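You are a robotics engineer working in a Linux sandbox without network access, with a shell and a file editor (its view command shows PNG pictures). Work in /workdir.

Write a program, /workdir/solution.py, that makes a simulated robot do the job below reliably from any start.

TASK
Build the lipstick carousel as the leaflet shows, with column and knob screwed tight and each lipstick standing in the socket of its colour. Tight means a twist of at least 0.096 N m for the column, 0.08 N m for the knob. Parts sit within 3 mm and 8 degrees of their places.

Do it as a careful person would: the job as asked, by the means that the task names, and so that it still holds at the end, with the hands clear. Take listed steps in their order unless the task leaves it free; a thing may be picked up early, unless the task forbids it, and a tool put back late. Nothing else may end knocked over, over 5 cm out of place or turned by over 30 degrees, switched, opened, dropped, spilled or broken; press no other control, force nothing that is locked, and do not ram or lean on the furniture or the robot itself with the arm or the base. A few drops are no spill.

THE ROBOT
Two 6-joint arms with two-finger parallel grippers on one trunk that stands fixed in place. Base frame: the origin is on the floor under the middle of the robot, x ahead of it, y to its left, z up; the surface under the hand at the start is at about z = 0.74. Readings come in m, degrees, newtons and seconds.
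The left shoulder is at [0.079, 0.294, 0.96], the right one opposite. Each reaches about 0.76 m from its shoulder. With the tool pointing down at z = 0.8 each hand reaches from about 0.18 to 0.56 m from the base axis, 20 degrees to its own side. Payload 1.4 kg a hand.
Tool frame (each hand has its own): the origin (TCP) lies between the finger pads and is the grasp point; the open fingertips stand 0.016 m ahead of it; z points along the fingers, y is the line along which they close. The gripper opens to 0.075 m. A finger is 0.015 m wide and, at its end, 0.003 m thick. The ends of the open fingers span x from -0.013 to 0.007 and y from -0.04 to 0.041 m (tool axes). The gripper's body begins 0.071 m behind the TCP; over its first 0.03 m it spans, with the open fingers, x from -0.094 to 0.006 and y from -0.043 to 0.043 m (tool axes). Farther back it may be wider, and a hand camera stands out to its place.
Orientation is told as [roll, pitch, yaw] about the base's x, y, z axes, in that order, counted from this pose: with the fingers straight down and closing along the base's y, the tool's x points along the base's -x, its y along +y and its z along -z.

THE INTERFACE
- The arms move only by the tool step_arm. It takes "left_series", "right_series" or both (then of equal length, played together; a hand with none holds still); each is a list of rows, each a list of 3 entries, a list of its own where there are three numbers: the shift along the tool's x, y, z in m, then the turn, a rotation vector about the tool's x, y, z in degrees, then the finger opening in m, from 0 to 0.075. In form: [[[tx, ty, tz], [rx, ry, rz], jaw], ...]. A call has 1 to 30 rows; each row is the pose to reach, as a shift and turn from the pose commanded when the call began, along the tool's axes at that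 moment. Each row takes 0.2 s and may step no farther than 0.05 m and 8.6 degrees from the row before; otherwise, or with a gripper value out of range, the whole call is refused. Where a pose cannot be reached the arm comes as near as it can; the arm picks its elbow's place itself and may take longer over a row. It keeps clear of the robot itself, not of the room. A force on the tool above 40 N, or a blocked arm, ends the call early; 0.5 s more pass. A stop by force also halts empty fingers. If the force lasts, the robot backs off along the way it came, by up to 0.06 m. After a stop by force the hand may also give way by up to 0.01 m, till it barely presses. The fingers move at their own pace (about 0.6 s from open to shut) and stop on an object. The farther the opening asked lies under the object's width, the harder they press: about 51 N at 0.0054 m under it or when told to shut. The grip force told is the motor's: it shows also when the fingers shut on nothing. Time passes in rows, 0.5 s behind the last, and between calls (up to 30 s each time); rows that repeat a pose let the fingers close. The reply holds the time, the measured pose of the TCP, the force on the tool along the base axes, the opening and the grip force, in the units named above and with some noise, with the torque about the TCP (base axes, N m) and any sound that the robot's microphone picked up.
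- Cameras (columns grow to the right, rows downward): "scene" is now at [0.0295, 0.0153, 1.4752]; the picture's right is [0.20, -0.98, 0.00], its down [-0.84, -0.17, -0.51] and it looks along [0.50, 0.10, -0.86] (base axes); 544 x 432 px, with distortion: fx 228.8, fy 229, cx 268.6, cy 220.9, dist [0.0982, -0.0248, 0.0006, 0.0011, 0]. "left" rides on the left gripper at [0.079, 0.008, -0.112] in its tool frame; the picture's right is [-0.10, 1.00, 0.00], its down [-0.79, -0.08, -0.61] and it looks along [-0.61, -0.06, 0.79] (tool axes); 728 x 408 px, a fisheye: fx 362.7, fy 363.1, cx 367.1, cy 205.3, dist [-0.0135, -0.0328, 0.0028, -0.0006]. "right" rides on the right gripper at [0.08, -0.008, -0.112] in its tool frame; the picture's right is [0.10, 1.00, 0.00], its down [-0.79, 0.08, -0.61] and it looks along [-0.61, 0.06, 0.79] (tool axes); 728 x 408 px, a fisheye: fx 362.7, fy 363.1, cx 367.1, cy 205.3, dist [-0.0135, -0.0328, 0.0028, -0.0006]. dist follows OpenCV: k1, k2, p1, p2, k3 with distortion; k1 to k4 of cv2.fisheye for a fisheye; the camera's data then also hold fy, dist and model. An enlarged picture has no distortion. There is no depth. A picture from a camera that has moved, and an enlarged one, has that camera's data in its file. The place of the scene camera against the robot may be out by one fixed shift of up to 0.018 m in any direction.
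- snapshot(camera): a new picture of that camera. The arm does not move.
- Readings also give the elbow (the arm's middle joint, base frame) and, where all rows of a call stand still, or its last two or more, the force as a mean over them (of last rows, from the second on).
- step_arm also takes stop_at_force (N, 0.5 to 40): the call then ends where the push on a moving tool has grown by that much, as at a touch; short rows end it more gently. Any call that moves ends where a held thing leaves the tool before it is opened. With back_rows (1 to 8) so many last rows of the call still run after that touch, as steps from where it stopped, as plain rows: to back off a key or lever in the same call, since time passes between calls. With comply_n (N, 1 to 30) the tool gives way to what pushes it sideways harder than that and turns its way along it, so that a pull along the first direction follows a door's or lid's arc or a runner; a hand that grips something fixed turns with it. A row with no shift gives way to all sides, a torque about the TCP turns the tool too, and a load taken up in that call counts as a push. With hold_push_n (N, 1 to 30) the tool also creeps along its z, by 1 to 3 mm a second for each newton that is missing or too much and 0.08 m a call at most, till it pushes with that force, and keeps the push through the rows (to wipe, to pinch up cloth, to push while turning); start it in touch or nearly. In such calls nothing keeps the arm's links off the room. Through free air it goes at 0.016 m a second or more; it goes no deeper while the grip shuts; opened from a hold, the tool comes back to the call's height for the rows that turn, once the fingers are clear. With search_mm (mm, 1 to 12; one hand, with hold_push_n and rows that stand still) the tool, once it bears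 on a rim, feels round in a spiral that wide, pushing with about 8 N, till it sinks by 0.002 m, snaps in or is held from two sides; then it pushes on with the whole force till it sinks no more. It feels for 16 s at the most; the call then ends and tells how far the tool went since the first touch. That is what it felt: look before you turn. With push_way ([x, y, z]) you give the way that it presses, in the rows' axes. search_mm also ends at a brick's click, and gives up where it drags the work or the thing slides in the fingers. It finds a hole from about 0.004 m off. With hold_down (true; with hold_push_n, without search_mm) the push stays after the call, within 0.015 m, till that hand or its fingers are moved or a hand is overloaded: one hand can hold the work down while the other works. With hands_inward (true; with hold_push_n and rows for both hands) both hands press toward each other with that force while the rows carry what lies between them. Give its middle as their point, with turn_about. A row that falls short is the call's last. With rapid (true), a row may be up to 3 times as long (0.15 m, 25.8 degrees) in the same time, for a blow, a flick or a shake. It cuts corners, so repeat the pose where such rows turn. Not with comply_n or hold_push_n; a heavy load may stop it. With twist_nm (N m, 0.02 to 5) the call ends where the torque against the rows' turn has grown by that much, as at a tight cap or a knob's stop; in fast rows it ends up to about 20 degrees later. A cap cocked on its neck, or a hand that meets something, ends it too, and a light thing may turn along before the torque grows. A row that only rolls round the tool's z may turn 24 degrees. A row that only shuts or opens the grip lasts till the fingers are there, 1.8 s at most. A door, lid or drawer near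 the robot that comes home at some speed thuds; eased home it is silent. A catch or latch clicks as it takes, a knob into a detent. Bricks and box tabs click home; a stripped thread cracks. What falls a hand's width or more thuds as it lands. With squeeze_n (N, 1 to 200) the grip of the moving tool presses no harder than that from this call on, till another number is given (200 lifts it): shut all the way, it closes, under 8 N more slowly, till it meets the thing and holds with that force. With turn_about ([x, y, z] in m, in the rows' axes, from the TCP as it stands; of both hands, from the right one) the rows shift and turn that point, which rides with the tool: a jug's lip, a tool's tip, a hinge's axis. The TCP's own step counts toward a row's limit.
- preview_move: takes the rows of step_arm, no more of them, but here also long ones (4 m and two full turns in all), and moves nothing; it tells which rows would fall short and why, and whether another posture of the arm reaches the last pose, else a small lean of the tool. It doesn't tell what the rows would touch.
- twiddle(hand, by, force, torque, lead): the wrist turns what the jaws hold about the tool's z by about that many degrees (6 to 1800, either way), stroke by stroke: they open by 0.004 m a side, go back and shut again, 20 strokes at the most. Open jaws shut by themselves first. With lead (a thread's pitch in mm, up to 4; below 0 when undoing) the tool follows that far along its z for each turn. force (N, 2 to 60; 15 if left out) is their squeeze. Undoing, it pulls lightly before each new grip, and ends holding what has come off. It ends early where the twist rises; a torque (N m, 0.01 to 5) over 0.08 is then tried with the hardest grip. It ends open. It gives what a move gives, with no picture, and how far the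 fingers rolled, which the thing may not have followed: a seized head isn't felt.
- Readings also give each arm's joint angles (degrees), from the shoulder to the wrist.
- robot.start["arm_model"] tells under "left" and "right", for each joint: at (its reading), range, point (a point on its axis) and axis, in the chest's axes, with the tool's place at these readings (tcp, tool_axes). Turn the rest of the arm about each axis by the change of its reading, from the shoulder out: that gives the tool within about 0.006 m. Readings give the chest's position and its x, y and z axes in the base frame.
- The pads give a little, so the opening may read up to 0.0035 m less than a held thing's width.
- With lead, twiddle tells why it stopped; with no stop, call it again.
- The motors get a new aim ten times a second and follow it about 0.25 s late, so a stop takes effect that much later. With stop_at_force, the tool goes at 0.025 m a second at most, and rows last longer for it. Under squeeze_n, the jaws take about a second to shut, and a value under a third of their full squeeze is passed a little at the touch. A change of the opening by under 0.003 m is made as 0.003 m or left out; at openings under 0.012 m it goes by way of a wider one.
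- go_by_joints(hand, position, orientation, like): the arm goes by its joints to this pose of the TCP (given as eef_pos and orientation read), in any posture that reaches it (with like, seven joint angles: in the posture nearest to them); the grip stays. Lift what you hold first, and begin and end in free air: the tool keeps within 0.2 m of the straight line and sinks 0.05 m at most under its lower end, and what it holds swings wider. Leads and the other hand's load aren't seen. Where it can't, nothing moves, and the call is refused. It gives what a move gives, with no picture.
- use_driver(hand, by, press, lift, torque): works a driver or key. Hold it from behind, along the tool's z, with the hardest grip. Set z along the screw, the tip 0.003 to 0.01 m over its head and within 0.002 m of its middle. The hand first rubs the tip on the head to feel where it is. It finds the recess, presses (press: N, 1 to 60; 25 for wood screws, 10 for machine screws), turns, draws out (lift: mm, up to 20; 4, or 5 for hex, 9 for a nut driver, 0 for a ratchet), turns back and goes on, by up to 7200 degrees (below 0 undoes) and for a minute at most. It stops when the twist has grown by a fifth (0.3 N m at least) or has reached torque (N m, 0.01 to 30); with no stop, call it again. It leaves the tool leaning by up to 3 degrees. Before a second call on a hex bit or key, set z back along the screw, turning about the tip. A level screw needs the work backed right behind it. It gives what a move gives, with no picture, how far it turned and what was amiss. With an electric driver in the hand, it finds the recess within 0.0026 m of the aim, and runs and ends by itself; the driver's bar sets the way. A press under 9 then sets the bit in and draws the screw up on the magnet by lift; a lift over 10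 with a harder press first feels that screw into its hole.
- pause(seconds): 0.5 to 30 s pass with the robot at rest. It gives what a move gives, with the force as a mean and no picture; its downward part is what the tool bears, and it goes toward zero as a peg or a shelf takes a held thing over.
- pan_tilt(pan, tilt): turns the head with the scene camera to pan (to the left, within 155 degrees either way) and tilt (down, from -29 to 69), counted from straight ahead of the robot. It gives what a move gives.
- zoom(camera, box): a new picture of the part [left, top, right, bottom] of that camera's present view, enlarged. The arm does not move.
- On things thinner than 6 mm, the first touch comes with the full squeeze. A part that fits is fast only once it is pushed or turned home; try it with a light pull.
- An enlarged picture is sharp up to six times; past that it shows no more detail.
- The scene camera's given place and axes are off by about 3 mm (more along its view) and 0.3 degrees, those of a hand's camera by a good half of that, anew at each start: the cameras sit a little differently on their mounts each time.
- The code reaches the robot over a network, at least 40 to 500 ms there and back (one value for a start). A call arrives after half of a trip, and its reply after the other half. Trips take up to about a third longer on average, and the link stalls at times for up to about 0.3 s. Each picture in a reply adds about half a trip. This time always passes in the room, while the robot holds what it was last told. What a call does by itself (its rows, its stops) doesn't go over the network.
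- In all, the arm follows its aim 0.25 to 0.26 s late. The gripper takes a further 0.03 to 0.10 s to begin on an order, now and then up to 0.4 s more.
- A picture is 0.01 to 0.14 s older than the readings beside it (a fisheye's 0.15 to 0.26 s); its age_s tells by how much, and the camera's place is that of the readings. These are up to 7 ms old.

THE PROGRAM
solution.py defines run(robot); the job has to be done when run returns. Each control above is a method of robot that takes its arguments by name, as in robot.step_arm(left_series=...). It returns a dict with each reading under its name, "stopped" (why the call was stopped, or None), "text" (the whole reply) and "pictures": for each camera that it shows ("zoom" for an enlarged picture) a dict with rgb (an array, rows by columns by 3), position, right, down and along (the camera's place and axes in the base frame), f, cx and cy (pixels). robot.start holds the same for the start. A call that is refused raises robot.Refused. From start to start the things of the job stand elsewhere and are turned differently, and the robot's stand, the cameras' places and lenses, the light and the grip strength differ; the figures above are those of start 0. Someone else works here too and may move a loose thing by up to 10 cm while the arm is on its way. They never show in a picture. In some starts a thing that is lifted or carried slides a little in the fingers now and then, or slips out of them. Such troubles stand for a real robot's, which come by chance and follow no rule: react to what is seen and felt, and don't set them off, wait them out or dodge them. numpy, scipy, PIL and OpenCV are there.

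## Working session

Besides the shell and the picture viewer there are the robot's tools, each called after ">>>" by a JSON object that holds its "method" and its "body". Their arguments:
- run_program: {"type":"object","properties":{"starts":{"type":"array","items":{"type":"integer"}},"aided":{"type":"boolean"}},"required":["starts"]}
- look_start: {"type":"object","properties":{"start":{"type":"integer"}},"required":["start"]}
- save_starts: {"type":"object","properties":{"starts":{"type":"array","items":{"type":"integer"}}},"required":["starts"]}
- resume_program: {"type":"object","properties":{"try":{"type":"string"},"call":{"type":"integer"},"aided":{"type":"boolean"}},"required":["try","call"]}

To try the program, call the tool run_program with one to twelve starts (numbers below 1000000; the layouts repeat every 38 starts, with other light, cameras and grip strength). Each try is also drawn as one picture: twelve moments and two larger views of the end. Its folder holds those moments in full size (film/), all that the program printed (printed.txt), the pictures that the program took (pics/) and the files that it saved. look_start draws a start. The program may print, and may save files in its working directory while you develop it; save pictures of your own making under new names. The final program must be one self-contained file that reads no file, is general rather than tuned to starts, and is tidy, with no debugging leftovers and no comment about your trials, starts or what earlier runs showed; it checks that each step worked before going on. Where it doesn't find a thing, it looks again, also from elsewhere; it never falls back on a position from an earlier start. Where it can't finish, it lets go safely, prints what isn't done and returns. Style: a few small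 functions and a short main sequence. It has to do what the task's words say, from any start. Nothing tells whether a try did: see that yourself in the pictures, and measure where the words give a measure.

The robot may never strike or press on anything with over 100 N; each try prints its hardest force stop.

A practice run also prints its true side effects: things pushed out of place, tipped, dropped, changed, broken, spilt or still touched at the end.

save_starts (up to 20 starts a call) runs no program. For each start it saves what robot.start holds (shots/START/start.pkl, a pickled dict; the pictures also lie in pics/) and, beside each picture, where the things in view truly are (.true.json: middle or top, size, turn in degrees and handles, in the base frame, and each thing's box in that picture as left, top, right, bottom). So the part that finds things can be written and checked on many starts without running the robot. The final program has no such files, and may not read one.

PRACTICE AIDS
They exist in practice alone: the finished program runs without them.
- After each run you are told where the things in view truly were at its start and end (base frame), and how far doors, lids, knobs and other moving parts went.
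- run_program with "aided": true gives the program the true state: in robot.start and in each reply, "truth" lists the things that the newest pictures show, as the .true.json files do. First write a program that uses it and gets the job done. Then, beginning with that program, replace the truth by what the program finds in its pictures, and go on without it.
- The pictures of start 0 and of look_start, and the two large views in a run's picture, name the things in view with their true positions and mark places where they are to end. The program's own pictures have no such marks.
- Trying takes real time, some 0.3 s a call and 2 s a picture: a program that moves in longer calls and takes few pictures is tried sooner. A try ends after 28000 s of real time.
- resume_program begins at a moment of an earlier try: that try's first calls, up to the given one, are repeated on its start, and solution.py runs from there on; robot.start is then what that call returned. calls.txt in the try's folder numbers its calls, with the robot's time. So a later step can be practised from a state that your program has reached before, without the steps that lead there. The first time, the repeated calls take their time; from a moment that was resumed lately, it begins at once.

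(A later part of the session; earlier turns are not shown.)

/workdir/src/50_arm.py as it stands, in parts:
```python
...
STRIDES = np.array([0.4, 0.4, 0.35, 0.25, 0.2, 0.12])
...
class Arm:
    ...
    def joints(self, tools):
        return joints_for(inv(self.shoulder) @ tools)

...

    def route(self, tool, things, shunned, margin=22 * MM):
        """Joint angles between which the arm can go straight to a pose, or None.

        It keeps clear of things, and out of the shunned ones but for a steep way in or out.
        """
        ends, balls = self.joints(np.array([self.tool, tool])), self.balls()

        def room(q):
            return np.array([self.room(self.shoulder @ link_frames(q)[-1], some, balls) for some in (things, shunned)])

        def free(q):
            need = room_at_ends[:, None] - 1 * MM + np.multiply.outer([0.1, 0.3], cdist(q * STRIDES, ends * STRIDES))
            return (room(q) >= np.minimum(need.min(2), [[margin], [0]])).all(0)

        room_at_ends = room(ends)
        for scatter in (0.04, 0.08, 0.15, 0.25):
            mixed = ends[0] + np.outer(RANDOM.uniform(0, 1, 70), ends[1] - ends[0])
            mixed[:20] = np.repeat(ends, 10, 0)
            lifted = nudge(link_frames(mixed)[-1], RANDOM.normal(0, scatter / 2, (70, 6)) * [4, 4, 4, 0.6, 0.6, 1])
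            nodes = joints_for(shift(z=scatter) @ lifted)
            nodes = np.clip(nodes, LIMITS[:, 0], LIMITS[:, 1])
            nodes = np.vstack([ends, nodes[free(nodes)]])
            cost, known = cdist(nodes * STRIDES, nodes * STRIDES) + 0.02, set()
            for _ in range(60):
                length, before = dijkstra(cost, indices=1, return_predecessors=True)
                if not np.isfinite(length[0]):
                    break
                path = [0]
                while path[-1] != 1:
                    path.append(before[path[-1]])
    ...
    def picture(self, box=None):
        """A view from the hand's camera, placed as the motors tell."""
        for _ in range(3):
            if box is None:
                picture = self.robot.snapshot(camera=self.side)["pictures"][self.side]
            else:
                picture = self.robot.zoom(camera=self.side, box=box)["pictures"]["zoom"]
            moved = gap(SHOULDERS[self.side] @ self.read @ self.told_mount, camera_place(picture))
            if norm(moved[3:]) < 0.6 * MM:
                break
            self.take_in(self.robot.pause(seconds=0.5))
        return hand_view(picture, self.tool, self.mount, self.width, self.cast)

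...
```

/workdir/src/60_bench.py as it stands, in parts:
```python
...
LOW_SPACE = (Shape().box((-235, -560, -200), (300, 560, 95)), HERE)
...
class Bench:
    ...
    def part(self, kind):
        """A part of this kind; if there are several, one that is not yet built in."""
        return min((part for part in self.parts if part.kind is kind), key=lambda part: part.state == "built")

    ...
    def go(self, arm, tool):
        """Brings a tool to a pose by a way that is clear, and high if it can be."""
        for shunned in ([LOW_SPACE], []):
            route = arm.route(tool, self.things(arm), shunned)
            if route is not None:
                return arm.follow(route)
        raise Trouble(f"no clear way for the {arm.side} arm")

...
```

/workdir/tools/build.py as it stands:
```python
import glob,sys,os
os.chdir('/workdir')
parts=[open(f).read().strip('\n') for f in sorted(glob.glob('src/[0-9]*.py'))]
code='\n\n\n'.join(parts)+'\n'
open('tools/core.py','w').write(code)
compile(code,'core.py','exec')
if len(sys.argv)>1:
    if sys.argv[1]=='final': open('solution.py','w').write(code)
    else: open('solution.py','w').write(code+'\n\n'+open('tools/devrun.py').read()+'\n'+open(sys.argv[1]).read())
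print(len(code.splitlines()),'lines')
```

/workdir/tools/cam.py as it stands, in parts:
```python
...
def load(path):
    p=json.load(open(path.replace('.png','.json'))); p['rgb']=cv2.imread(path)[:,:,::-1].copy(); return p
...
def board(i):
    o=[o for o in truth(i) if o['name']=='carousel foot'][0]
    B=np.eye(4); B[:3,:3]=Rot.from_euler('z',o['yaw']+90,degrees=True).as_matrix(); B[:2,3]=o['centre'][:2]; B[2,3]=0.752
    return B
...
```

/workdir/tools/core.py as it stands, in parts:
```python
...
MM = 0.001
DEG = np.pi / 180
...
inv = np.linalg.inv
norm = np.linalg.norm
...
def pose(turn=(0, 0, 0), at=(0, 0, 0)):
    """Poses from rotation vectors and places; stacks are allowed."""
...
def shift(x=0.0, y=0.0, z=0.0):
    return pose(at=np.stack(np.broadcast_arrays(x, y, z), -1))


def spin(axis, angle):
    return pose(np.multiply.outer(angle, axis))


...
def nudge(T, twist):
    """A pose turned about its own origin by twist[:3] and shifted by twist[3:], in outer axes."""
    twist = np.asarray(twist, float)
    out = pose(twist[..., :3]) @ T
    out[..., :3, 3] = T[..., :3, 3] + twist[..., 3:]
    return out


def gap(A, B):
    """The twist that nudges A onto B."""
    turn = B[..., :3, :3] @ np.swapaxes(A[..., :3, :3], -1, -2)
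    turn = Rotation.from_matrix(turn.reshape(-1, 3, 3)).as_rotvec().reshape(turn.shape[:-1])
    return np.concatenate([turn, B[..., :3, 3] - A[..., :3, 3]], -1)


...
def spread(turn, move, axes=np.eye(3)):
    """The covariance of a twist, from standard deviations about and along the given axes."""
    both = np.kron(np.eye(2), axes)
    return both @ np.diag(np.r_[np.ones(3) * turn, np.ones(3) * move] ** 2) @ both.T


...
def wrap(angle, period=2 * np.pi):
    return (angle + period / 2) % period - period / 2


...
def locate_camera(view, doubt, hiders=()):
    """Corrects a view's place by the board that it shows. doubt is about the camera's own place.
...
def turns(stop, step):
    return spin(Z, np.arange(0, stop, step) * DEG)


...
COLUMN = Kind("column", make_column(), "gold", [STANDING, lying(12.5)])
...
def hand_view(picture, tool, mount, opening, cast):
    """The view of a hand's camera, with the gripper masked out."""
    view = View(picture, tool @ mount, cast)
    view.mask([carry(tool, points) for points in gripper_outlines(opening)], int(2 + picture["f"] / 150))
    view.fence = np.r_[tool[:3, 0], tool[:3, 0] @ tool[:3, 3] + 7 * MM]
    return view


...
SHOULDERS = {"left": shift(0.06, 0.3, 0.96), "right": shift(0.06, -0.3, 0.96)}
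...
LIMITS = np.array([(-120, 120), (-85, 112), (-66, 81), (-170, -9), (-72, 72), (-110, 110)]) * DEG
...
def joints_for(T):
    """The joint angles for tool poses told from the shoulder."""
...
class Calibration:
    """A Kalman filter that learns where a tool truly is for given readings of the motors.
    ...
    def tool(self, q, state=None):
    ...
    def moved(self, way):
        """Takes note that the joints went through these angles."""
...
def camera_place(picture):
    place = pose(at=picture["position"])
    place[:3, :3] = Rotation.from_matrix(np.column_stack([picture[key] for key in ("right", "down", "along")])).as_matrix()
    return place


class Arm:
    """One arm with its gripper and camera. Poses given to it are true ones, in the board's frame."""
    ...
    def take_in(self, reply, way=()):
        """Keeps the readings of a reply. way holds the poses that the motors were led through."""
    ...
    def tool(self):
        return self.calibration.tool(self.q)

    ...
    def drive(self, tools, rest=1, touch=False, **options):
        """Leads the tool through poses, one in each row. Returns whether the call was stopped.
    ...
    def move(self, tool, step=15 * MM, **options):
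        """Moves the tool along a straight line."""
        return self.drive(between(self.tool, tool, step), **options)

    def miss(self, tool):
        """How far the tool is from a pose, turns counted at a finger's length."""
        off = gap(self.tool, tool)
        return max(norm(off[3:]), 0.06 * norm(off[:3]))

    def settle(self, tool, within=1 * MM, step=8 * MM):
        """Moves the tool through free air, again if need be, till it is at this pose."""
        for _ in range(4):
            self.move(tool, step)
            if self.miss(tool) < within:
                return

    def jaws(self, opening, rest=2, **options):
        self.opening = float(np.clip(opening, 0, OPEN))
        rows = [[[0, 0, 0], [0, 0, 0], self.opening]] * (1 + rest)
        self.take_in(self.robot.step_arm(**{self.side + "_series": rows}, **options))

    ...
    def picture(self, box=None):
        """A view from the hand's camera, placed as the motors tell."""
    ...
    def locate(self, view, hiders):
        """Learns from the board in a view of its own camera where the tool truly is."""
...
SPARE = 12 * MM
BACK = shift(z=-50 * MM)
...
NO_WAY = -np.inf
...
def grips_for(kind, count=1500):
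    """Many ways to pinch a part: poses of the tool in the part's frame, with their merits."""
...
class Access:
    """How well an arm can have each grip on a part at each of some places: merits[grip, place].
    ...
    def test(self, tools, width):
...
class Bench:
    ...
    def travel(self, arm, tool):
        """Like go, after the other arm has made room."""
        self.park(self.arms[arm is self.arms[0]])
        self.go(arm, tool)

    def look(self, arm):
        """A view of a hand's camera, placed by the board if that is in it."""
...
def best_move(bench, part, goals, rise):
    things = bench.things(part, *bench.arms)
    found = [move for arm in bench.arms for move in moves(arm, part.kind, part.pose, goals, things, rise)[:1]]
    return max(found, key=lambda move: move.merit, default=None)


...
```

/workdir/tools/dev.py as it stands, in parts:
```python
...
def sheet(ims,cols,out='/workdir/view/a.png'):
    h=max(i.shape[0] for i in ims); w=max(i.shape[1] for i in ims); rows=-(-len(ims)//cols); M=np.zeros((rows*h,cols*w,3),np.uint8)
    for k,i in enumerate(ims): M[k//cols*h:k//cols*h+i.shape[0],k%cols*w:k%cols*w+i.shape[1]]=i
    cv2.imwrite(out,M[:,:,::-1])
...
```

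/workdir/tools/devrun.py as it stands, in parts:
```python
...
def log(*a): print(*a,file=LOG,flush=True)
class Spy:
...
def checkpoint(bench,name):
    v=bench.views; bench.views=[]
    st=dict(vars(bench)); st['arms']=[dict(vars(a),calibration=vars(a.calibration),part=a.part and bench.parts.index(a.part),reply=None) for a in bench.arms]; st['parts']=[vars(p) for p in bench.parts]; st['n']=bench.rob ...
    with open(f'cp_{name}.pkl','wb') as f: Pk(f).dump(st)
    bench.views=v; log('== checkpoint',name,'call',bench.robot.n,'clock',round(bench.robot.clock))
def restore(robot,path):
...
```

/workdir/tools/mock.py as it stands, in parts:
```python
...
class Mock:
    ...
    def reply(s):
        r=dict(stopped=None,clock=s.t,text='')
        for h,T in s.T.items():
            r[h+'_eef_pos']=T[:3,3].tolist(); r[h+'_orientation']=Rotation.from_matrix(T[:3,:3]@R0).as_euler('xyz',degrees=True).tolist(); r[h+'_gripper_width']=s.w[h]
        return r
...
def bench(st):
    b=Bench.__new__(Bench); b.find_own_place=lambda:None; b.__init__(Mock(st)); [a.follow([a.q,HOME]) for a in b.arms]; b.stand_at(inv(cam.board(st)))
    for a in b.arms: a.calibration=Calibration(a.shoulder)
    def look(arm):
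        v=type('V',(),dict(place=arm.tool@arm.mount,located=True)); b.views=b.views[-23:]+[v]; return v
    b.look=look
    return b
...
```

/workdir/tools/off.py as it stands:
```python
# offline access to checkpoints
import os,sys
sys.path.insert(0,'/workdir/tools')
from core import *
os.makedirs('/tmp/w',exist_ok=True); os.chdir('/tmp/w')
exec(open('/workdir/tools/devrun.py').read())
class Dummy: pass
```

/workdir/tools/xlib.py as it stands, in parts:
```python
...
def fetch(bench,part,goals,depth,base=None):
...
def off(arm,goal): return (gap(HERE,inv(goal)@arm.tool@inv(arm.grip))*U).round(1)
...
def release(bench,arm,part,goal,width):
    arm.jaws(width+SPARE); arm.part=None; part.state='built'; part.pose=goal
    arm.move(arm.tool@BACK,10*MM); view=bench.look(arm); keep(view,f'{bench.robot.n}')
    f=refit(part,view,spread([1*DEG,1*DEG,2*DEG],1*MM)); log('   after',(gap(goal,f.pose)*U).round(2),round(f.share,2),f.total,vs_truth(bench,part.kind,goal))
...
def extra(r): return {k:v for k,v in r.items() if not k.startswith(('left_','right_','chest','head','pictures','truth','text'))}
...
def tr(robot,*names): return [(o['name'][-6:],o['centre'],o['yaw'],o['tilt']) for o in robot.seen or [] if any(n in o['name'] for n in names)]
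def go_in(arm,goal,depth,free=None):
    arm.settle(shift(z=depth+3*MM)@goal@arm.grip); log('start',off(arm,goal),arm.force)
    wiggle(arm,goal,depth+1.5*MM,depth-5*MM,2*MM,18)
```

```bash
cd /workdir && export PYTHONPATH=$PYTHONPATH:/workdir/tools OMP_NUM_THREADS=1 && cat > /tmp/t1.py <<'E'
from off import *
L=pickle.load(open('/workdir/runs/005_start16/log.pkl','rb'))
r=Dummy(); r.start=L['start']
for h in ('left','right'):
    a=Arm(r,h); prev=a.q; M=[]
    E=[e for e in L['log'] if e['h']==h]
    for e in E:
        a.take_in(e['r']); M.append(inv(SHOULDERS[h]@a.read)@camera_place(e['pic']))
    M0=nudge(M[0],np.mean([gap(M[0],m) for m in M],0)); print(h,M0[:3,3]/MM)
    for e in E:
        a.take_in(e['r']); qp=joints_for(inv(SHOULDERS[h])@camera_place(e['pic'])@inv(M0))
        qr=np.array(e['r'][h+'_joint angles']) if h+'_joint angles' in e['r'] else None
        print(np.degrees(qp-a.q).round(2),np.degrees(a.q-prev).round(1)); prev=a.q
print(e['r'].keys(), e['pic'].keys())
E
python /tmp/t1.py | head -48
```

```text
left [  79.55    8.19 -112.66]
[ 0.09 -0.1   0.16 -0.1   0.02 -0.07] [-33.1  26.9 -15.3 -11.5  -0.2  86.4]
[-0.01 -0.06  0.13  0.05 -0.08  0.06] [-27.3  -1.2 -13.3  16.4  -5.2 -73.5]
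[-0.01 -0.09  0.18 -0.09  0.09  0.04] [12.1 12.2 -9.1 -5.1  4.8 69.6]
[-0.05 -0.04 -0.    0.08 -0.02  0.05] [ -7.1 -22.2  38.9 -28.   -7.7 -50.8]
[ 0.08 -0.02  0.07 -0.04  0.05 -0.07] [ -0.2  21.5 -41.   30.8   8.   81.2]
[ 0.02  0.05 -0.15  0.1   0.02 -0.08] [ 13.7 -13.7  21.4 -27.    1.6 -26. ]
[ 0.08  0.04 -0.17  0.15  0.07 -0.1 ] [ 0.3 -0.6  1.  -0.4 -0.2 -0.4]
[ 0.08 -0.12  0.11 -0.06  0.01 -0.08] [-0.4  0.3 -1.   0.4  0.1  0.2]
[ 0.04  0.   -0.04  0.01  0.04 -0.1 ] [-0.5 -0.5  1.3 -0.4  0.   0.5]
[ 0.07 -0.01 -0.09  0.12  0.   -0.09] [ 0.4  0.6 -1.2  0.2  0.  -0.2]
[ 0.03 -0.09  0.2  -0.13 -0.01  0.02] [-21.1  11.8 -21.7  29.3  -1.4   9.1]
[-0.04 -0.05  0.15  0.   -0.04  0.04] [ 21.1  -7.3  25.8 -22.1  -1.5 -97.7]
[-0.04 -0.13  0.28 -0.13 -0.02  0.1 ] [ -1.8   4.1 -18.6  18.4   1.2  16.4]
[ 0.04 -0.14  0.24 -0.08  0.02 -0.06] [-12.9  12.  -18.8   8.3  21.1  76. ]
[ 0.02  0.03 -0.04  0.02  0.02 -0.04] [ 16.9  -9.4  22.8 -15.1 -20.9 -14.6]
[-0.03 -0.03  0.13 -0.03 -0.01  0.04] [-23.1 -21.3  21.3  -3.5  30.8 -12.5]
[-0.02 -0.08  0.12 -0.04  0.02 -0.07] [ 0.5 -0.5  0.1  0.2 -0.  -0.5]
[-0.01 -0.06  0.13 -0.05  0.02 -0.03] [-0.7  0.4 -0.3  0.3  0.   0.6]
[ 0.02  0.04 -0.04  0.03 -0.02 -0.03] [-0.4 -0.8  1.6 -0.4  0.   0.3]
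[ 0.02  0.05  0.02  0.   -0.03 -0.05] [ 0.3  0.5 -0.8 -0.   0.  -0.1]
[ 0.03 -0.08  0.11 -0.09  0.06 -0.07] [ 28.7  20.1 -33.5  16.8 -30.8  16.6]
[-0.01  0.01 -0.05  0.07  0.03  0.04] [-37.4 -10.6  28.7 -33.1   7.5   2.6]
[ 0.02 -0.06  0.12 -0.02 -0.01  0.05] [ 25.2   1.7 -10.1  23.6  -7.6 -45. ]
[ 0.07 -0.03  0.05  0.03 -0.03 -0.07] [ -5.7   5.    4.2 -33.5 -13.5  40.5]
[-0.01 -0.04  0.18 -0.09  0.02  0.03] [-12.4  21.3 -43.1  46.2  13.4 -23.6]
[-0.05 -0.04 -0.18 -0.   -0.05  0.08] [ 12.2 -24.7  49.7 -32.4 -18.7 -21.4]
[-0.04 -0.1   0.1   0.08 -0.05  0.02] [ 0.6  0.3 -0.6  0.1 -0.  -0.6]
[-0.02 -0.09  0.14  0.01 -0.01  0.05] [-0.7 -0.  -0.2  0.1 -0.   0.4]
[-0.05 -0.07  0.06  0.02 -0.03  0.11] [ 0.  -1.2  2.  -0.7  0.  -0.1]
[-0.08 -0.08  0.08  0.02  0.01  0.09] [-0.1  0.5 -1.3  0.5 -0.   0.1]
[ 0.05  0.06 -0.13  0.12  0.02 -0.06] [  4.5  -5.5 -11.7  25.1  18.7  47.5]
[ 0.05 -0.08  0.09 -0.02 -0.   -0.02] [  3.  -15.3  39.8 -38.4 -16.8  -5.5]
[-0.04 -0.1   0.21 -0.05 -0.02  0.03] [ -3.6  14.8 -29.6  28.7  16.8 -68.7]
[ 0.08 -0.02  0.1  -0.05  0.09 -0.03] [-12.3  13.3 -11.4  14.7  13.5 104.4]
right [  79.36   -7.36 -112.32]
[ 0.03  0.07 -0.18  0.05  0.12 -0.03] [ -5.3  36.6 -39.3   2.8   0.1  63.8]
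[ 0.05 -0.03 -0.01  0.11  0.07 -0.06] [  14.7    2.7   -9.6    2.3  -15.4 -100.9]
[ 0.04  0.05 -0.1   0.09  0.02 -0.06] [-17.4 -14.3  31.7 -12.4  15.4  46.1]
[ 0.02 -0.03  0.03  0.07  0.02 -0.04] [  6.6  -7.8  -1.8   8.3 -17.8 -19.8]
[ 0.03 -0.09  0.16 -0.02  0.05  0.  ] [ -8.9   7.4  -3.7  -2.5  17.4 -28.8]
[ 0.03 -0.   -0.07 -0.04  0.04 -0.  ] [ 14.9  13.1 -13.  -16.6 -28.4  81.2]
[ 0.02  0.02 -0.16  0.08  0.09  0.05] [ 0.6  0.   0.  -0.1 -0.1 -0.4]
[ 0.06  0.   -0.09  0.01  0.   -0.04] [-0.4 -0.3  0.5 -0.2  0.1  0.3]
[ 0.03  0.06 -0.16  0.06 -0.01 -0.03] [-0.  -1.5  3.2 -1.7  0.   0. ]
[ 0.05  0.1  -0.27  0.13  0.06 -0.02] [-0.1  1.1 -2.9  1.3 -0.1  0.1]
[-0.01 -0.16  0.35 -0.14  0.04 -0.02] [-13.  -10.5   1.6  25.1  28.8 -77.9]
[-0.06 -0.12  0.35 -0.16  0.02  0.04] [ -2.5   7.4  -0.5 -19.4  -6.8  22.9]
```

```bash
cd /workdir && export PYTHONPATH=$PYTHONPATH:/workdir/tools OMP_NUM_THREADS=1 && cat > /tmp/t1.py <<'E'
from off import *
import cam
from scipy.optimize import least_squares
for st in (16,10):
  L=pickle.load(open(f'/workdir/runs/005_start{st}/log.pkl','rb'))
  r=Dummy(); r.start=L['start']; base=inv(cam.board(st))
  for h in ('left','right'):
    a=Arm(r,h); a.shoulder=base@SHOULDERS[h]; a.calibration=Calibration(a.shoulder); D=[]
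    E=[e for e in L['log'] if e['h']==h]; M=[]
    for e in E:
        a.take_in(e['r']); M.append(inv(SHOULDERS[h]@a.read)@camera_place(e['pic']))
    M0=nudge(M[0],np.mean([gap(M[0],m) for m in M],0))
    for e in E:
        a.take_in(e['r']); v=hand_view(e['pic'],a.tool,a.mount,a.width,a.cast)
        if not a.locate(v,()): continue
        info=locate_camera(v,spread(.5*DEG,2*MM))
        if info is None: continue
        qp=joints_for(inv(SHOULDERS[h])@camera_place(e['pic'])@inv(M0))
        D.append((a.q,qp,a.calibration.play,v.place@inv(a.mount)))
    c=a.calibration
    for name,w,useplay in (('read',0,1),('pic',1,1),('read',0,0),('pic',1,0),('mean',.5,1)):
        def res(s):
            out=[]
            for q,qp,pl,T in D:
                c.play=pl*useplay; out.append(gap(c.tool(q+w*(qp-q),np.r_[s*c.DOUBT[:22],np.zeros(6)]),T)/np.repeat([.15*DEG,.5*MM],3))
            return np.r_[np.ravel(out),s]
        f=least_squares(res,np.zeros(22),loss='soft_l1'); R=f.fun[:-22].reshape(-1,6)*np.repeat([.15,.5],3)
        print(st,h,len(D),name,useplay,R.std(0))
E
python /tmp/t1.py
```

```text
16 left 32 read 1 [0.11 0.07 0.11 0.43 0.42 0.32]
16 left 32 pic 1 [0.12 0.07 0.11 0.35 0.48 0.28]
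16 left 32 read 0 [0.11 0.07 0.12 0.41 0.58 0.31]
16 left 32 pic 0 [0.11 0.07 0.12 0.37 0.59 0.28]
16 left 32 mean 1 [0.11 0.07 0.11 0.36 0.44 0.28]
16 right 34 read 1 [0.1  0.12 0.1  0.88 0.47 0.43]
16 right 34 pic 1 [0.09 0.12 0.09 0.88 0.54 0.52]
16 right 34 read 0 [0.1  0.12 0.13 1.08 0.95 0.42]
16 right 34 pic 0 [0.1  0.12 0.13 1.09 0.99 0.52]
16 right 34 mean 1 [0.1  0.12 0.09 0.87 0.49 0.46]
10 left 34 read 1 [0.09 0.07 0.08 0.32 0.54 0.28]
10 left 34 pic 1 [0.1  0.06 0.08 0.28 0.54 0.3 ]
10 left 34 read 0 [0.09 0.07 0.11 0.35 0.79 0.27]
10 left 34 pic 0 [0.1  0.06 0.11 0.29 0.76 0.28]
10 left 34 mean 1 [0.09 0.06 0.08 0.29 0.54 0.28]
10 right 34 read 1 [0.09 0.08 0.1  0.5  0.43 0.29]
10 right 34 pic 1 [0.07 0.09 0.09 0.49 0.4  0.31]
10 right 34 read 0 [0.09 0.08 0.12 0.67 0.76 0.3 ]
10 right 34 pic 0 [0.08 0.08 0.12 0.68 0.7  0.3 ]
10 right 34 mean 1 [0.08 0.08 0.09 0.49 0.41 0.29]
```

```bash
cd /workdir && export PYTHONPATH=$PYTHONPATH:/workdir/tools OMP_NUM_THREADS=1 && python - <<'E'
import re
p='src/50_arm.py'; s=open(p).read()
s=s.replace('''    def route(self, tool, things, shunned, margin=22 * MM):
        """Joint angles between which the arm can go straight to a pose, or None.

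        It keeps clear of things, and out of the shunned ones but for a steep way in or out.
        """
        ends, balls = self.joints(np.array([self.tool, tool])), self.balls()
''','''    def route(self, tool, things, shunned, margin):
        """Joint angles between which the arm can go straight to a pose, or None.

        It keeps a margin to things, and out of the shunned ones but for a steep way in or out.
        """
        tools, balls = np.array([self.tool, tool]), self.balls()
        ends, outward = self.joints(tools), np.array([[0.03], [0.07], [0.12]])
        exits = self.joints(np.concatenate([*(shift(z=outward) @ tools), *(tools @ shift(z=-outward))]))
''')
s=s.replace('''            need = room_at_ends[:, None] - 1 * MM + np.multiply.outer([0.1, 0.3], cdist(q * STRIDES, ends * STRIDES))
''','''            away = np.maximum(cdist(q * STRIDES, ends * STRIDES) - 0.02, 0)
            need = room_at_ends[:, None] - 1.5 * MM + np.multiply.outer([4 * margin, 0.3], away)
''')
s=s.replace('''            nodes = joints_for(shift(z=scatter) @ lifted)
            nodes = np.clip(nodes, LIMITS[:, 0], LIMITS[:, 1])
''','''            nodes = np.clip(np.vstack([exits, joints_for(shift(z=scatter) @ lifted)]), LIMITS[:, 0], LIMITS[:, 1])
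''')
s=s.replace("if norm(moved[3:]) < 0.6 * MM:","if norm(moved[3:]) < 2.5 * MM:")
open(p,'w').write(s)
p='src/60_bench.py'; s=open(p).read()
s=s.replace('''        for shunned in ([LOW_SPACE], []):
            route = arm.route(tool, self.things(arm), shunned)
''','''        for shunned, margin in (([LOW_SPACE], 22 * MM), ([], 22 * MM), ([], 12 * MM), ([], 5 * MM)):
            route = arm.route(tool, self.things(arm), shunned, margin)
''')
open(p,'w').write(s)
E
python tools/build.py; cat > /tmp/t1.py <<'E'
from off import *
b=restore(Dummy(),'/workdir/runs/019_start16/cp_low.pkl')
p=b.part(COLUMN)
for i in range(14):
    m=best_move(b,p,shift(z=54*MM)@turns(360,15),24*MM); arm=m.arm
    T=m.start@m.grip['tool']@BACK
    arm.opening=m.grip['width']+SPARE
    things=b.things(arm)
    t=time.process_time()
    print([len(r) if r is not None else None for s in ([LOW_SPACE],[]) for r in [arm.route(T,things,s,22*MM)]],round(time.process_time()-t,1),end='; ')
E
python /tmp/t1.py; cat > /tmp/t16.py.bak < /tmp/t16.py; cat /tmp/t16.py
```

```text
1583 lines
[3, 2] 0.0; [3, 2] 0.0; [3, 3] 0.0; [3, 2] 0.0; [3, 2] 0.0; [3, 2] 0.0; [3, 3] 0.1; [3, 2] 0.0; [3, 3] 0.0; [3, 2] 0.0; [3, 2] 0.0; [3, 2] 0.0; [3, 2] 0.0; [3, 3] 0.1; from mock import *
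AR=turns(360,15)
def rng(arm,kind,places,things,rise):
    g=grips_for(kind); t=np.degrees(np.arctan2(-g['tool'][:,0,2],-g['tool'][:,2,2])); out=[]
    bins=np.round(t/15).astype(int); A=Access(arm,g,places,things,rise); M=A.merits.copy(); s=''
    for k in range(-8,9):
        A.merits=M.copy(); A.confirm(np.where(bins==k,g['merit'],NO_WAY),100); m=(A.merits.max(1)+g['merit']).max()
        s+=('.' if m==NO_WAY else str(min(9,int(-m))))+('|' if k in(-1,0) else '')
    return s
for st in [int(a) for a in sys.argv[1:]]:
    b=layout(st); P=lambda n:[p for p in b.parts if n in p.kind.name]; B=inv(b.base)
    print(st,'foot',B[:2,3].round(2))
    ly=[p for p in P('column')+P('knob')+P('lipstick') if p.pose[2,2]<.5]
    for p in ly:
        a=(B@p.pose)[:3,2]
        print('  %-7s'%p.kind.name[:7],(p.middle*1000).round().astype(int),'base',carry(B,p.middle)[:2].round(2),'dir',round(np.degrees(np.arctan2(a[1],a[0]))),[rng(arm,p.kind,p.kind.alike(p.pose),b.things(but=[p]+b.arms),LIFT) for arm in b.arms])
    P('ring')[0].pose=shift(z=.014); P('lower')[0].pose=shift(z=.022)
    for k,d in enumerate(P('divider')): d.pose=spin(Z,k*np.pi/2)@shift(.044,0,.027)
    print('  col goal',[rng(arm,COLUMN,shift(z=.052)@AR,b.things(but=b.arms),.027) for arm in b.arms])
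    P('column')[0].pose=shift(z=.052); P('upper')[0].pose=shift(z=.102); P('knob')[0].pose=shift(z=.126)
    print('  lip goal',[rng(arm,LIPSTICKS[0],shift(-.042,0,.107)@AR,b.things(but=b.arms),.027) for arm in b.arms])
```

```bash
cd /workdir && export PYTHONPATH=$PYTHONPATH:/workdir/tools OMP_NUM_THREADS=1
cat > /tmp/e.py <<'E'
def strokes(bench,arm,part):
    things=bench.things(part,*bench.arms); grips=grips_for(part.kind)
    grips=grips[(grips['width']>20*MM)&(grips['tool'][:,2,2]<-np.cos(30*DEG))]
    places=part.pose@turns(360,10)
    A=Access(arm,grips,places,things,10*MM); best=None
    def run_of(ok):
        n=np.zeros(len(ok)*2+1,int)
        for i in range(2*len(ok)): n[i+1]=(n[i]+1)*ok[i%len(ok)]
        return n.max(),n.argmax()-1
    L=np.array([run_of(m>NO_WAY)[0] for m in A.merits])
    for g in np.argsort(-(L*.2+grips['merit']))[:25]:
        m=A.merits[g]+A.test(places@grips['tool'][g],grips['width'][g]); n,e=run_of(m>-4)
        sc=n*.2+grips['merit'][g]
        if best is None or sc>best[0]: best=(sc,grips[g],e*10*DEG,(e-n+1)*10*DEG)
    return best
def run(robot):
    robot=Spy(robot); bench=restore(robot,'/workdir/runs/019_start16/cp_low.pkl')
    try:
        p=bench.part(COLUMN); arm,goal,move=fetch(bench,p,shift(z=54*MM)@turns(360,15),12*MM)
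        go_in(arm,goal,12*MM); arm.move(shift(z=4*MM)@goal@arm.grip,3*MM,touch=True); log(off(arm,goal),arm.force)
        release(bench,arm,p,shift(z=6*MM)@goal,move.grip['width']); log(tr(robot,'foot','column','lower'))
        checkpoint(bench,'col')
        p.pose=shift(z=54*MM)
        sc,grip,a,b=strokes(bench,arm,p); log('strokes',sc,np.degrees([a,b]),grip['tool'][:3,3]/MM,np.degrees(np.arctan2(grip['tool'][0,2],-grip['tool'][2,2])))
        G=grip['tool']; ang=np.linspace(a,b,int((a-b)/(7.5*DEG))+2); way=p.pose@spin(Z,ang)@G
        arm.opening=grip['width']+SPARE; bench.travel(arm,way[0]@BACK); bench.look(arm); arm.settle(way[0])
        for k in range(12):
            arm.jaws(0,squeeze_n=15); t0=np.array(arm.reply[arm.side+'_torque']); f0=arm.force; t=arm.reply['clock']
            st=arm.drive(shift(z=-np.linspace(.5,2,len(way))*MM)@way,touch=True,twist_nm=0.15)
            T=arm.tool@inv(G); log(k,'stop',st,'ang',round(np.degrees(wrap(np.arctan2(T[1,0],T[0,0])-a))),'pos',T[:3,3]/MM,'tq',t0,arm.reply[arm.side+'_torque'],'f',f0,arm.force,'w',arm.width,round(arm.reply['clock']-t,1),extra(arm.reply))
            arm.jaws(grip['width']+SPARE); arm.picture(); log('    ',tr(robot,'foot','column','lower'))
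            i=np.argmin([arm.miss(w) for w in way]); arm.drive(way[i::-1]); log('    back',(gap(way[0],arm.tool)*U).round(1))
            if k==4: checkpoint(bench,'half')
    except Trouble as e: print('trouble',e)
E
cat tools/xlib.py /tmp/e.py > tools/x8.py; python tools/build.py tools/x8.py
```

```text
1583 lines
```

>>> {"method": "resume_program", "body": {"try": "019_start16", "call": 124, "aided": true}}

```text
start 16: the program ran to its end; ended at 568 s after 106 calls; force stops 0; side effects: none; picture: runs/020_start16/film.png
truly, at the start (base frame, m): bearing ring middle [0.42, 0.291, 0.756], turned -169.0 degrees; lower tier middle [0.517, 0.482, 0.767], turned 81.0 degrees; divider middle [0.528, 0.318, 0.782], turned 0.0 degrees; divider middle [0.528, 0.288, 0.782], turned 0.0 degrees; divider middle [0.528, 0.258, 0.782], turned 0.0 degrees; divider middle [0.528, 0.228, 0.782], turned 0.0 degrees; upper tier middle [0.516, -0.138, 0.764], turned -94.0 degrees; lipstick middle [0.45, -0.245, 0.788], turned 127.0 degrees; lipstick middle [0.493, 0.351, 0.788], turned -180.0 degrees; lipstick middle [0.608, -0.143, 0.776], turned -125.0 degrees; lipstick middle [0.575, 0.156, 0.788], turned 90.0 degrees; lipstick middle [0.546, -0.02, 0.788], turned -90.0 degrees; column middle [0.418, 0.032, 0.795], turned -90.0 degrees; knob middle [0.337, -0.03, 0.754], turned -111.0 degrees; carousel foot middle [0.48, 0.14, 0.785], turned -90.0 degrees; carousel board middle [0.48, 0.14, 0.752], turned -90.0 degrees
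truly, at the end (base frame, m): lower tier middle [0.48, 0.14, 0.791], turned -151.0 degrees; divider middle [0.528, 0.318, 0.782], turned 0.0 degrees; divider middle [0.528, 0.288, 0.782], turned 0.0 degrees; divider middle [0.528, 0.258, 0.782], turned 0.0 degrees; divider middle [0.528, 0.228, 0.782], turned 0.0 degrees; upper tier middle [0.516, -0.138, 0.764], turned -94.0 degrees; lipstick middle [0.45, -0.245, 0.788], turned 126.0 degrees; lipstick middle [0.493, 0.351, 0.788], turned -180.0 degrees; lipstick middle [0.608, -0.143, 0.776], turned -125.0 degrees; lipstick middle [0.575, 0.156, 0.788], turned 90.0 degrees; lipstick middle [0.546, -0.02, 0.788], turned -90.0 degrees; column middle [0.48, 0.14, 0.851], turned -71.0 degrees; knob middle [0.337, -0.03, 0.754], turned -111.0 degrees; carousel foot middle [0.48, 0.14, 0.785], turned -91.0 degrees; carousel board middle [0.48, 0.14, 0.752], turned -90.0 degrees; carousel leaflet middle [0.72, 0.125, 0.873], turned -94.0 degrees
```

```bash
cd /workdir && cut -c1-260 runs/020_start16/log.txt
```

```text
column left -0.0
   grip [-0.   -0.06  0.02 -1.08  0.56 -0.69] 0.87 30 True ([0.6, 0.1, 0.7], np.float64(0.3), 0)
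   grip [-0.01  0.45 -0.    0.13  0.06 -0.04] 0.83 30 True ([-0.2, -0.4, 0.9], np.float64(0.4), 0)
start [-0.1  0.4 -0.1  0.5 -0.2 14.8] [-0.6 -1.1  0. ]
  wiggle [-0.2 -0.5  0.1 -0.2  0.6  6. ] [-3.3  1.8  1.6]
[-0.2 -0.2  0.2 -1.   0.1  5.6] [ 2.6 -1.7  6.1]
   after [-0.   -0.21  0.03  0.14 -0.09 -0.55] 0.76 84 ([0.0, 0.0, 0.0], np.float64(0.0), 0)
[('r tier', [0.48, 0.14, 0.791], -150.0, 0), ('column', [0.48, 0.14, 0.855], -70.0, 0), ('l foot', [0.48, 0.14, 0.785], -90.0, 0)]
== checkpoint col call 140 clock 279
strokes 4.6000000000000005 [450. 230.] [ 0.16  0.   33.35] 7.082549727184863
0 stop False ang 141 pos [-0.22  0.4  52.01] tq [ 0.01 -0.05  0.04] [-0.03, -0.02, 0.05] f [ 0.4 -0.3  0.5] [-3.3  0.9  0.1] w 0.0244 8.2 {'stopped': None, 'clock': 308.0, "left joints allow a turn about the tool's z of": [10.0, -230.0]}
     [('r tier', [0.48, 0.14, 0.791], -150.0, 0), ('column', [0.48, 0.14, 0.854], 71.0, 0), ('l foot', [0.48, 0.14, 0.785], -90.0, 0)]
    back [-0.2 -0.2 -0.2  1.  -0.2 -1.2]
1 stop False ang 141 pos [-0.1   0.56 52.66] tq [-0.08  0.    0.  ] [-0.03, -0.02, -0.02] f [-1.7  1.1  0.3] [ 0.3 -1.2  0.8] w 0.0242 8.4 {'stopped': None, 'clock': 329.3, "left joints allow a turn about the tool's z of": [10.0, -230.0]}
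     [('r tier', [0.48, 0.14, 0.791], -150.0, 0), ('column', [0.48, 0.14, 0.853], -144.0, 0), ('l foot', [0.48, 0.14, 0.785], -90.0, 0)]
    back [-0.1  0.2 -0.  -0.6 -0.8 -0.4]
2 stop False ang 141 pos [ 0.15  0.25 53.14] tq [ 0.02 -0.11  0.01] [-0.06, -0.02, 0.05] f [-1.   0.4  0.4] [ 2.1 -0.7  0.5] w 0.0242 8.5 {'stopped': None, 'clock': 350.6, "left joints allow a turn about the tool's z of": [10.0, -230.0]}
     [('r tier', [0.48, 0.14, 0.791], -150.0, 0), ('column', [0.48, 0.14, 0.852], -3.0, 0), ('l foot', [0.48, 0.14, 0.785], -90.0, 0)]
    back [ 0.1  0.  -0.2 -0.2 -2.   0.6]
3 stop False ang 141 pos [ 0.28  1.22 53.21] tq [-0.05 -0.05  0.01] [-0.1, -0.03, 0.04] f [-0.4 -0.3  0.7] [ 2.2 -1.1  0.8] w 0.0242 8.4 {'stopped': None, 'clock': 371.8, "left joints allow a turn about the tool's z of": [10.0, -230.0]}
     [('r tier', [0.48, 0.14, 0.791], -150.0, 0), ('column', [0.48, 0.14, 0.851], 138.0, 0), ('l foot', [0.48, 0.14, 0.785], -90.0, 0)]
    back [ 0.1  0.   0.  -1.4 -0.1 -0.5]
4 stop False ang 141 pos [-0.19  0.36 52.89] tq [ 0.    0.06 -0.01] [-0.01, -0.06, 0.13] f [ 1.6 -0.5  0. ] [ 1.9 -1.1  0.2] w 0.0244 10.6 {'stopped': None, 'clock': 395.3, "left joints allow a turn about the tool's z of": [10.0, -230.0]}
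     [('r tier', [0.48, 0.14, 0.791], -150.0, 0), ('column', [0.48, 0.14, 0.851], -62.0, 0), ('l foot', [0.48, 0.14, 0.785], -90.0, 0)]
    back [-0.2  0.1 -0.3 -0.4 -1.4  1.2]
== checkpoint half call 181 clock 406
5 stop False ang 141 pos [ 0.55  1.27 51.8 ] tq [-0.01 -0.03 -0.02] [0.06, -0.02, 0.16] f [-0.3 -0.1 -0.6] [-5.9  3.1 -0.8] w 0.0242 10.0 {'stopped': None, 'clock': 418.4, "left joints allow a turn about the tool's z of": [10.0, -230.0]}
     [('r tier', [0.48, 0.14, 0.791], -150.0, 0), ('column', [0.48, 0.14, 0.851], -70.0, 0), ('l foot', [0.48, 0.14, 0.785], -90.0, 0)]
    back [ 0.2  0.1 -0.2 -0.9 -0.8 -1.5]
6 stop False ang 141 pos [ 0.68  1.22 53.04] tq [ 0.    0.06 -0.02] [0.0, 0.14, 0.1] f [-1.2  0.3  0.3] [ 5.4 -2.9  0.3] w 0.0239 9.3 {'stopped': None, 'clock': 440.6, "left joints allow a turn about the tool's z of": [10.0, -230.0]}
     [('r tier', [0.48, 0.14, 0.791], -151.0, 0), ('column', [0.48, 0.14, 0.851], -70.0, 0), ('l foot', [0.48, 0.14, 0.785], -90.0, 0)]
    back [-0.2 -0.4 -0.1  0.6 -1.2  0.5]
7 stop False ang 141 pos [ 0.37  1.19 52.03] tq [-0.02 -0.06 -0.01] [-0.03, 0.01, 0.11] f [-2.3  1.1  0.2] [ 2.4 -1.   0.1] w 0.0239 9.8 {'stopped': None, 'clock': 463.5, "left joints allow a turn about the tool's z of": [10.0, -230.0]}
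     [('r tier', [0.48, 0.14, 0.791], -151.0, 0), ('column', [0.48, 0.14, 0.851], -70.0, 0), ('l foot', [0.48, 0.14, 0.785], -91.0, 0)]
    back [ 0.1  0.3 -0.  -0.6 -1.6  0.2]
8 stop False ang 141 pos [ 0.08  0.85 52.79] tq [-0.02 -0.1   0.01] [-0.01, 0.1, 0.1] f [-1.7  1.8 -0.1] [ 5.6 -1.5  2.5] w 0.0239 11.5 {'stopped': None, 'clock': 487.9, "left joints allow a turn about the tool's z of": [10.0, -230.0]}
     [('r tier', [0.48, 0.14, 0.791], -151.0, 0), ('column', [0.48, 0.14, 0.851], -70.0, 0), ('l foot', [0.48, 0.14, 0.785], -91.0, 0)]
    back [-0.  -0.2 -0.1 -0.6 -0.4  0.3]
9 stop False ang 141 pos [ 0.42  1.43 52.01] tq [-0.01  0.07  0.02] [0.01, 0.0, 0.06] f [0.8 0.8 1.1] [ 2.9 -1.5  0.7] w 0.0242 9.8 {'stopped': None, 'clock': 510.5, "left joints allow a turn about the tool's z of": [10.0, -230.0]}
     [('r tier', [0.48, 0.14, 0.791], -151.0, 0), ('column', [0.48, 0.14, 0.851], -71.0, 0), ('l foot', [0.48, 0.14, 0.785], -91.0, 0)]
    back [ 0.3  0.1 -0.1 -0.6 -0.6 -0.8]
10 stop False ang 141 pos [-0.19 -0.15 53.19] tq [0.09 0.09 0.01] [0.0, 0.11, 0.08] f [3.1 0.  1.3] [ 6.7 -2.3  1.6] w 0.0239 10.2 {'stopped': None, 'clock': 533.8, "left joints allow a turn about the tool's z of": [10.0, -230.0]}
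     [('r tier', [0.48, 0.14, 0.791], -151.0, 0), ('column', [0.48, 0.14, 0.851], -71.0, 0), ('l foot', [0.48, 0.14, 0.785], -91.0, 0)]
    back [-0.2 -0.1 -0.3  0.1 -1.7 -0.3]
11 stop False ang 141 pos [-0.13  1.14 52.82] tq [-0.09 -0.06 -0.02] [-0.05, -0.05, 0.11] f [-1.6  1.1  0.1] [ 1.  -0.5  1.2] w 0.0242 10.3 {'stopped': None, 'clock': 556.9, "left joints allow a turn about the tool's z of": [10.0, -230.0]}
     [('r tier', [0.48, 0.14, 0.791], -151.0, 0), ('column', [0.48, 0.14, 0.851], -71.0, 0), ('l foot', [0.48, 0.14, 0.785], -91.0, 0)]
    back [-0.   0.1  0.1  0.1 -0.   0. ]
```

```bash
cd /workdir && export PYTHONPATH=$PYTHONPATH:/workdir/tools OMP_NUM_THREADS=1
sed -n '1,/^def run/p' /tmp/e.py | head -n -1 >> tools/xlib.py
cat > /tmp/e.py <<'E'
def run(robot):
    robot=Spy(robot); bench=restore(robot,'/workdir/runs/020_start16/cp_half.pkl')
    try:
        p=bench.part(COLUMN); arm=bench.arms[0]; p.pose=shift(z=56*MM)
        sc,grip,a,b=strokes(bench,arm,p); log('strokes',sc,np.degrees([a,b]),grip['tool'][:3,3]/MM,np.degrees(np.arctan2(grip['tool'][0,2],-grip['tool'][2,2])))
        G=grip['tool']; a-=60*DEG; ang=a-np.arange(21)*2*DEG; way=p.pose@spin(Z,ang)@G
        bench.travel(arm,way[0]@BACK); bench.look(arm); log([o for o in robot.seen if o['name']=='column']); arm.settle(way[0])
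        for sq in (8,15,20,25,30,40,60,100):
            arm.jaws(0,squeeze_n=sq); s=f'sq {sq} ff {arm.reply[arm.side+"_finger_force"]} t0 {arm.reply[arm.side+"_torque"][2]}'
            for i in range(0,20,5):
                arm.drive(way[i+1:i+6],touch=True); T=arm.tool@inv(G); s+=f' | {np.degrees(wrap(np.arctan2(T[1,0],T[0,0])-ang[i+5])):.1f} {arm.reply[arm.side+"_torque"][2]}'
                e=extra(arm.reply)
                if len(e)>3: s+=str(e)
            arm.jaws(grip['width']+SPARE); arm.picture(); log(s,'open',arm.reply[arm.side+"_torque"][2],[(t[1][2],t[2]) for t in tr(robot,'foot','column')])
            s=''
            arm.drive(way[::-4])
        s='free'
        for i in range(0,20,5):
            arm.drive(way[i+1:i+6],touch=True); T=arm.tool@inv(G); s+=f' | {np.degrees(wrap(np.arctan2(T[1,0],T[0,0])-ang[i+5])):.1f} {arm.reply[arm.side+"_torque"][2]}'
        log(s); log(arm.reply['text'])
    except Trouble as e: print('trouble',e)
E
cat tools/xlib.py /tmp/e.py > tools/x8.py; python tools/build.py tools/x8.py
```

```text
1583 lines
```

>>> {"method": "resume_program", "body": {"try": "020_start16", "call": 181, "aided": true}}

```text
start 16: the program ran to its end; ended at 548 s after 72 calls; force stops 0; side effects: none; picture: runs/021_start16/film.png
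truly, at the start (base frame, m): bearing ring middle [0.42, 0.291, 0.756], turned -169.0 degrees; lower tier middle [0.517, 0.482, 0.767], turned 81.0 degrees; divider middle [0.528, 0.318, 0.782], turned 0.0 degrees; divider middle [0.528, 0.288, 0.782], turned 0.0 degrees; divider middle [0.528, 0.258, 0.782], turned 0.0 degrees; divider middle [0.528, 0.228, 0.782], turned 0.0 degrees; upper tier middle [0.516, -0.138, 0.764], turned -94.0 degrees; lipstick middle [0.45, -0.245, 0.788], turned 127.0 degrees; lipstick middle [0.493, 0.351, 0.788], turned -180.0 degrees; lipstick middle [0.608, -0.143, 0.776], turned -125.0 degrees; lipstick middle [0.575, 0.156, 0.788], turned 90.0 degrees; lipstick middle [0.546, -0.02, 0.788], turned -90.0 degrees; column middle [0.418, 0.032, 0.795], turned -90.0 degrees; knob middle [0.337, -0.03, 0.754], turned -111.0 degrees; carousel foot middle [0.48, 0.14, 0.785], turned -90.0 degrees; carousel board middle [0.48, 0.14, 0.752], turned -90.0 degrees
truly, at the end (base frame, m): lower tier middle [0.487, 0.14, 0.791], turned 115.0 degrees; divider middle [0.528, 0.318, 0.782], turned 0.0 degrees; divider middle [0.528, 0.288, 0.782], turned 0.0 degrees; divider middle [0.528, 0.258, 0.782], turned 0.0 degrees; divider middle [0.528, 0.228, 0.782], turned 0.0 degrees; upper tier middle [0.516, -0.138, 0.764], turned -94.0 degrees; lipstick middle [0.45, -0.245, 0.788], turned 126.0 degrees; lipstick middle [0.493, 0.351, 0.788], turned -180.0 degrees; lipstick middle [0.608, -0.143, 0.776], turned -125.0 degrees; lipstick middle [0.575, 0.156, 0.788], turned 90.0 degrees; lipstick middle [0.546, -0.02, 0.788], turned -90.0 degrees; column middle [0.488, 0.14, 0.851], turned -170.0 degrees; knob middle [0.337, -0.03, 0.754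], turned -111.0 degrees; carousel foot middle [0.488, 0.14, 0.785], turned 169.0 degrees; carousel board middle [0.48, 0.14, 0.752], turned -90.0 degrees; carousel leaflet middle [0.72, 0.125, 0.873], turned -94.0 degrees
```

```bash
cd /workdir && cut -c1-400 runs/021_start16/log.txt
```

```text
strokes 4.6000000000000005 [450. 230.] [ 0.16  0.   33.35] 7.082549727184863
[{'name': 'column', 'centre': [0.48, 0.14, 0.851], 'size': [0.025, 0.025, 0.086], 'yaw': -62.0, 'tilt': 0, 'foot_top_z': [0.808, 0.894]}]
sq 8 ff 7.0 t0 0.02 | 0.9 0.0 | 1.0 0.1 | 1.1 0.06 | 1.1 0.12 open 0.03 [(0.851, -62.0), (0.785, -90.0)]
sq 15 ff 10.7 t0 0.0 | 1.0 0.04 | 1.2 0.16 | 0.8 0.1 | 1.0 0.14 open 0.05 [(0.851, -63.0), (0.785, -91.0)]
sq 20 ff 15.9 t0 0.04 | 1.1 0.06 | 1.4 0.09 | 1.8 0.21 | 1.2 0.11 open 0.03 [(0.851, -71.0), (0.785, -91.0)]
sq 25 ff 26.5 t0 0.0 | 2.1 0.26 | 1.4 0.14 | 2.6 0.27 | 1.7 0.22 open 0.04 [(0.851, -71.0), (0.785, -92.0)]
sq 30 ff 26.7 t0 -0.01 | 1.5 0.1 | 2.0 0.21 | 1.2 0.1 | 1.3 0.11 open 0.05 [(0.851, -106.0), (0.785, -126.0)]
sq 40 ff 32.6 t0 0.02 | 1.2 0.13 | 2.5 0.28 | 2.0 0.19 | 2.2 0.25 open 0.04 [(0.851, -107.0), (0.785, -127.0)]
sq 60 ff 54.3 t0 -0.01 | 1.3 0.07 | 2.3 0.29 | 1.8 0.19 | 2.0 0.26 open 0.04 [(0.851, -142.0), (0.785, -163.0)]
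sq 100 ff 53.8 t0 -0.06 | 1.7 0.21 | 2.6 0.35 | 2.7 0.34 | 3.1 0.44 open 0.05 [(0.851, -170.0), (0.785, 169.0)]
free | 0.7 0.02 | 0.5 0.01 | 0.5 -0.01 | 0.4 0.02
clock: 548.2
left_eef_pos: [0.4803, 0.1437, 0.8397]
left_orientation: [3.3, -4.5, -8.9]
left_force: [2.0, -0.4, 0.8]
left_torque: [0.01, 0.04, 0.02]
left_gripper_width: 0.0366
left_finger_force: 0.2
left_joint angles: [20.8, 51.6, 0.0, 61.6, 63.1, 94.2, 11.9]
left_elbow: [0.2721, 0.219, 1.1241]
right_eef_pos: [0.255, -0.311, 1.0329]
right_orientation: [1.9, -25.4, -1.7]
right_force: [-1.0, 0.2, 0.5]
right_torque: [-0.03, -0.01, 0.0]
right_gripper_width: 0.075
right_finger_force: 0.1
right_joint angles: [-5.4, -28.9, 0.0, 114.7, 68.9, 86.5, -3.4]
right_elbow: [-0.047, -0.29, 1.1911]
left joints allow a turn about the tool's z of: [130.0, -110.0]
chest position: [-0.0, -0.0, 0.9601]
chest axes: [[1.0, 0.0, 0.0], [0.0, 1.0, 0.0], [0.0, 0.0, 1.0]]
```

```bash
cd /workdir
ls runs/01[2-8]*/v_*.pkl; cat runs/015_start0/log.txt | head -30 | cut -c1-200
```

```text
runs/012_start0/v_108.pkl
runs/012_start0/v_129.pkl
runs/012_start0/v_136.pkl
runs/012_start0/v_153.pkl
runs/012_start0/v_160.pkl
runs/012_start0/v_167.pkl
runs/012_start0/v_185.pkl
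runs/012_start0/v_194.pkl
runs/012_start0/v_201.pkl
runs/012_start0/v_219.pkl
runs/012_start0/v_227.pkl
runs/012_start0/v_229.pkl
runs/012_start0/v_242.pkl
runs/012_start0/v_255.pkl
runs/012_start0/v_262.pkl
runs/012_start0/v_279.pkl
runs/012_start0/v_84.pkl
runs/012_start0/v_91.pkl
runs/014_start0/v_126.pkl
runs/014_start0/v_151.pkl
runs/014_start0/v_165.pkl
runs/014_start0/v_180.pkl
runs/014_start0/v_210.pkl
runs/014_start0/v_219.pkl
runs/014_start0/v_96.pkl
runs/015_start0/v_a.pkl
runs/015_start0/v_b.pkl
runs/016_start16/v_70.pkl
runs/017_start16/v_116.pkl
runs/017_start16/v_132.pkl
runs/017_start16/v_157.pkl
runs/017_start16/v_70.pkl
runs/017_start16/v_90.pkl
runs/018_start16/v_157.pkl
```

```bash
cd /workdir && export PYTHONPATH=$PYTHONPATH:/workdir/tools OMP_NUM_THREADS=1 && cat > /tmp/t1.py <<'E'
from dev import *
ims=[]
for f in ('012_start0/v_153','012_start0/v_160','012_start0/v_185','012_start0/v_194'):
    v=pickle.load(open(f'/workdir/runs/{f}.pkl','rb')); ims.append(v['rgb'][:,130:600])
sheet(ims,2)
E
python /tmp/t1.py
```

```text
(no output)
```

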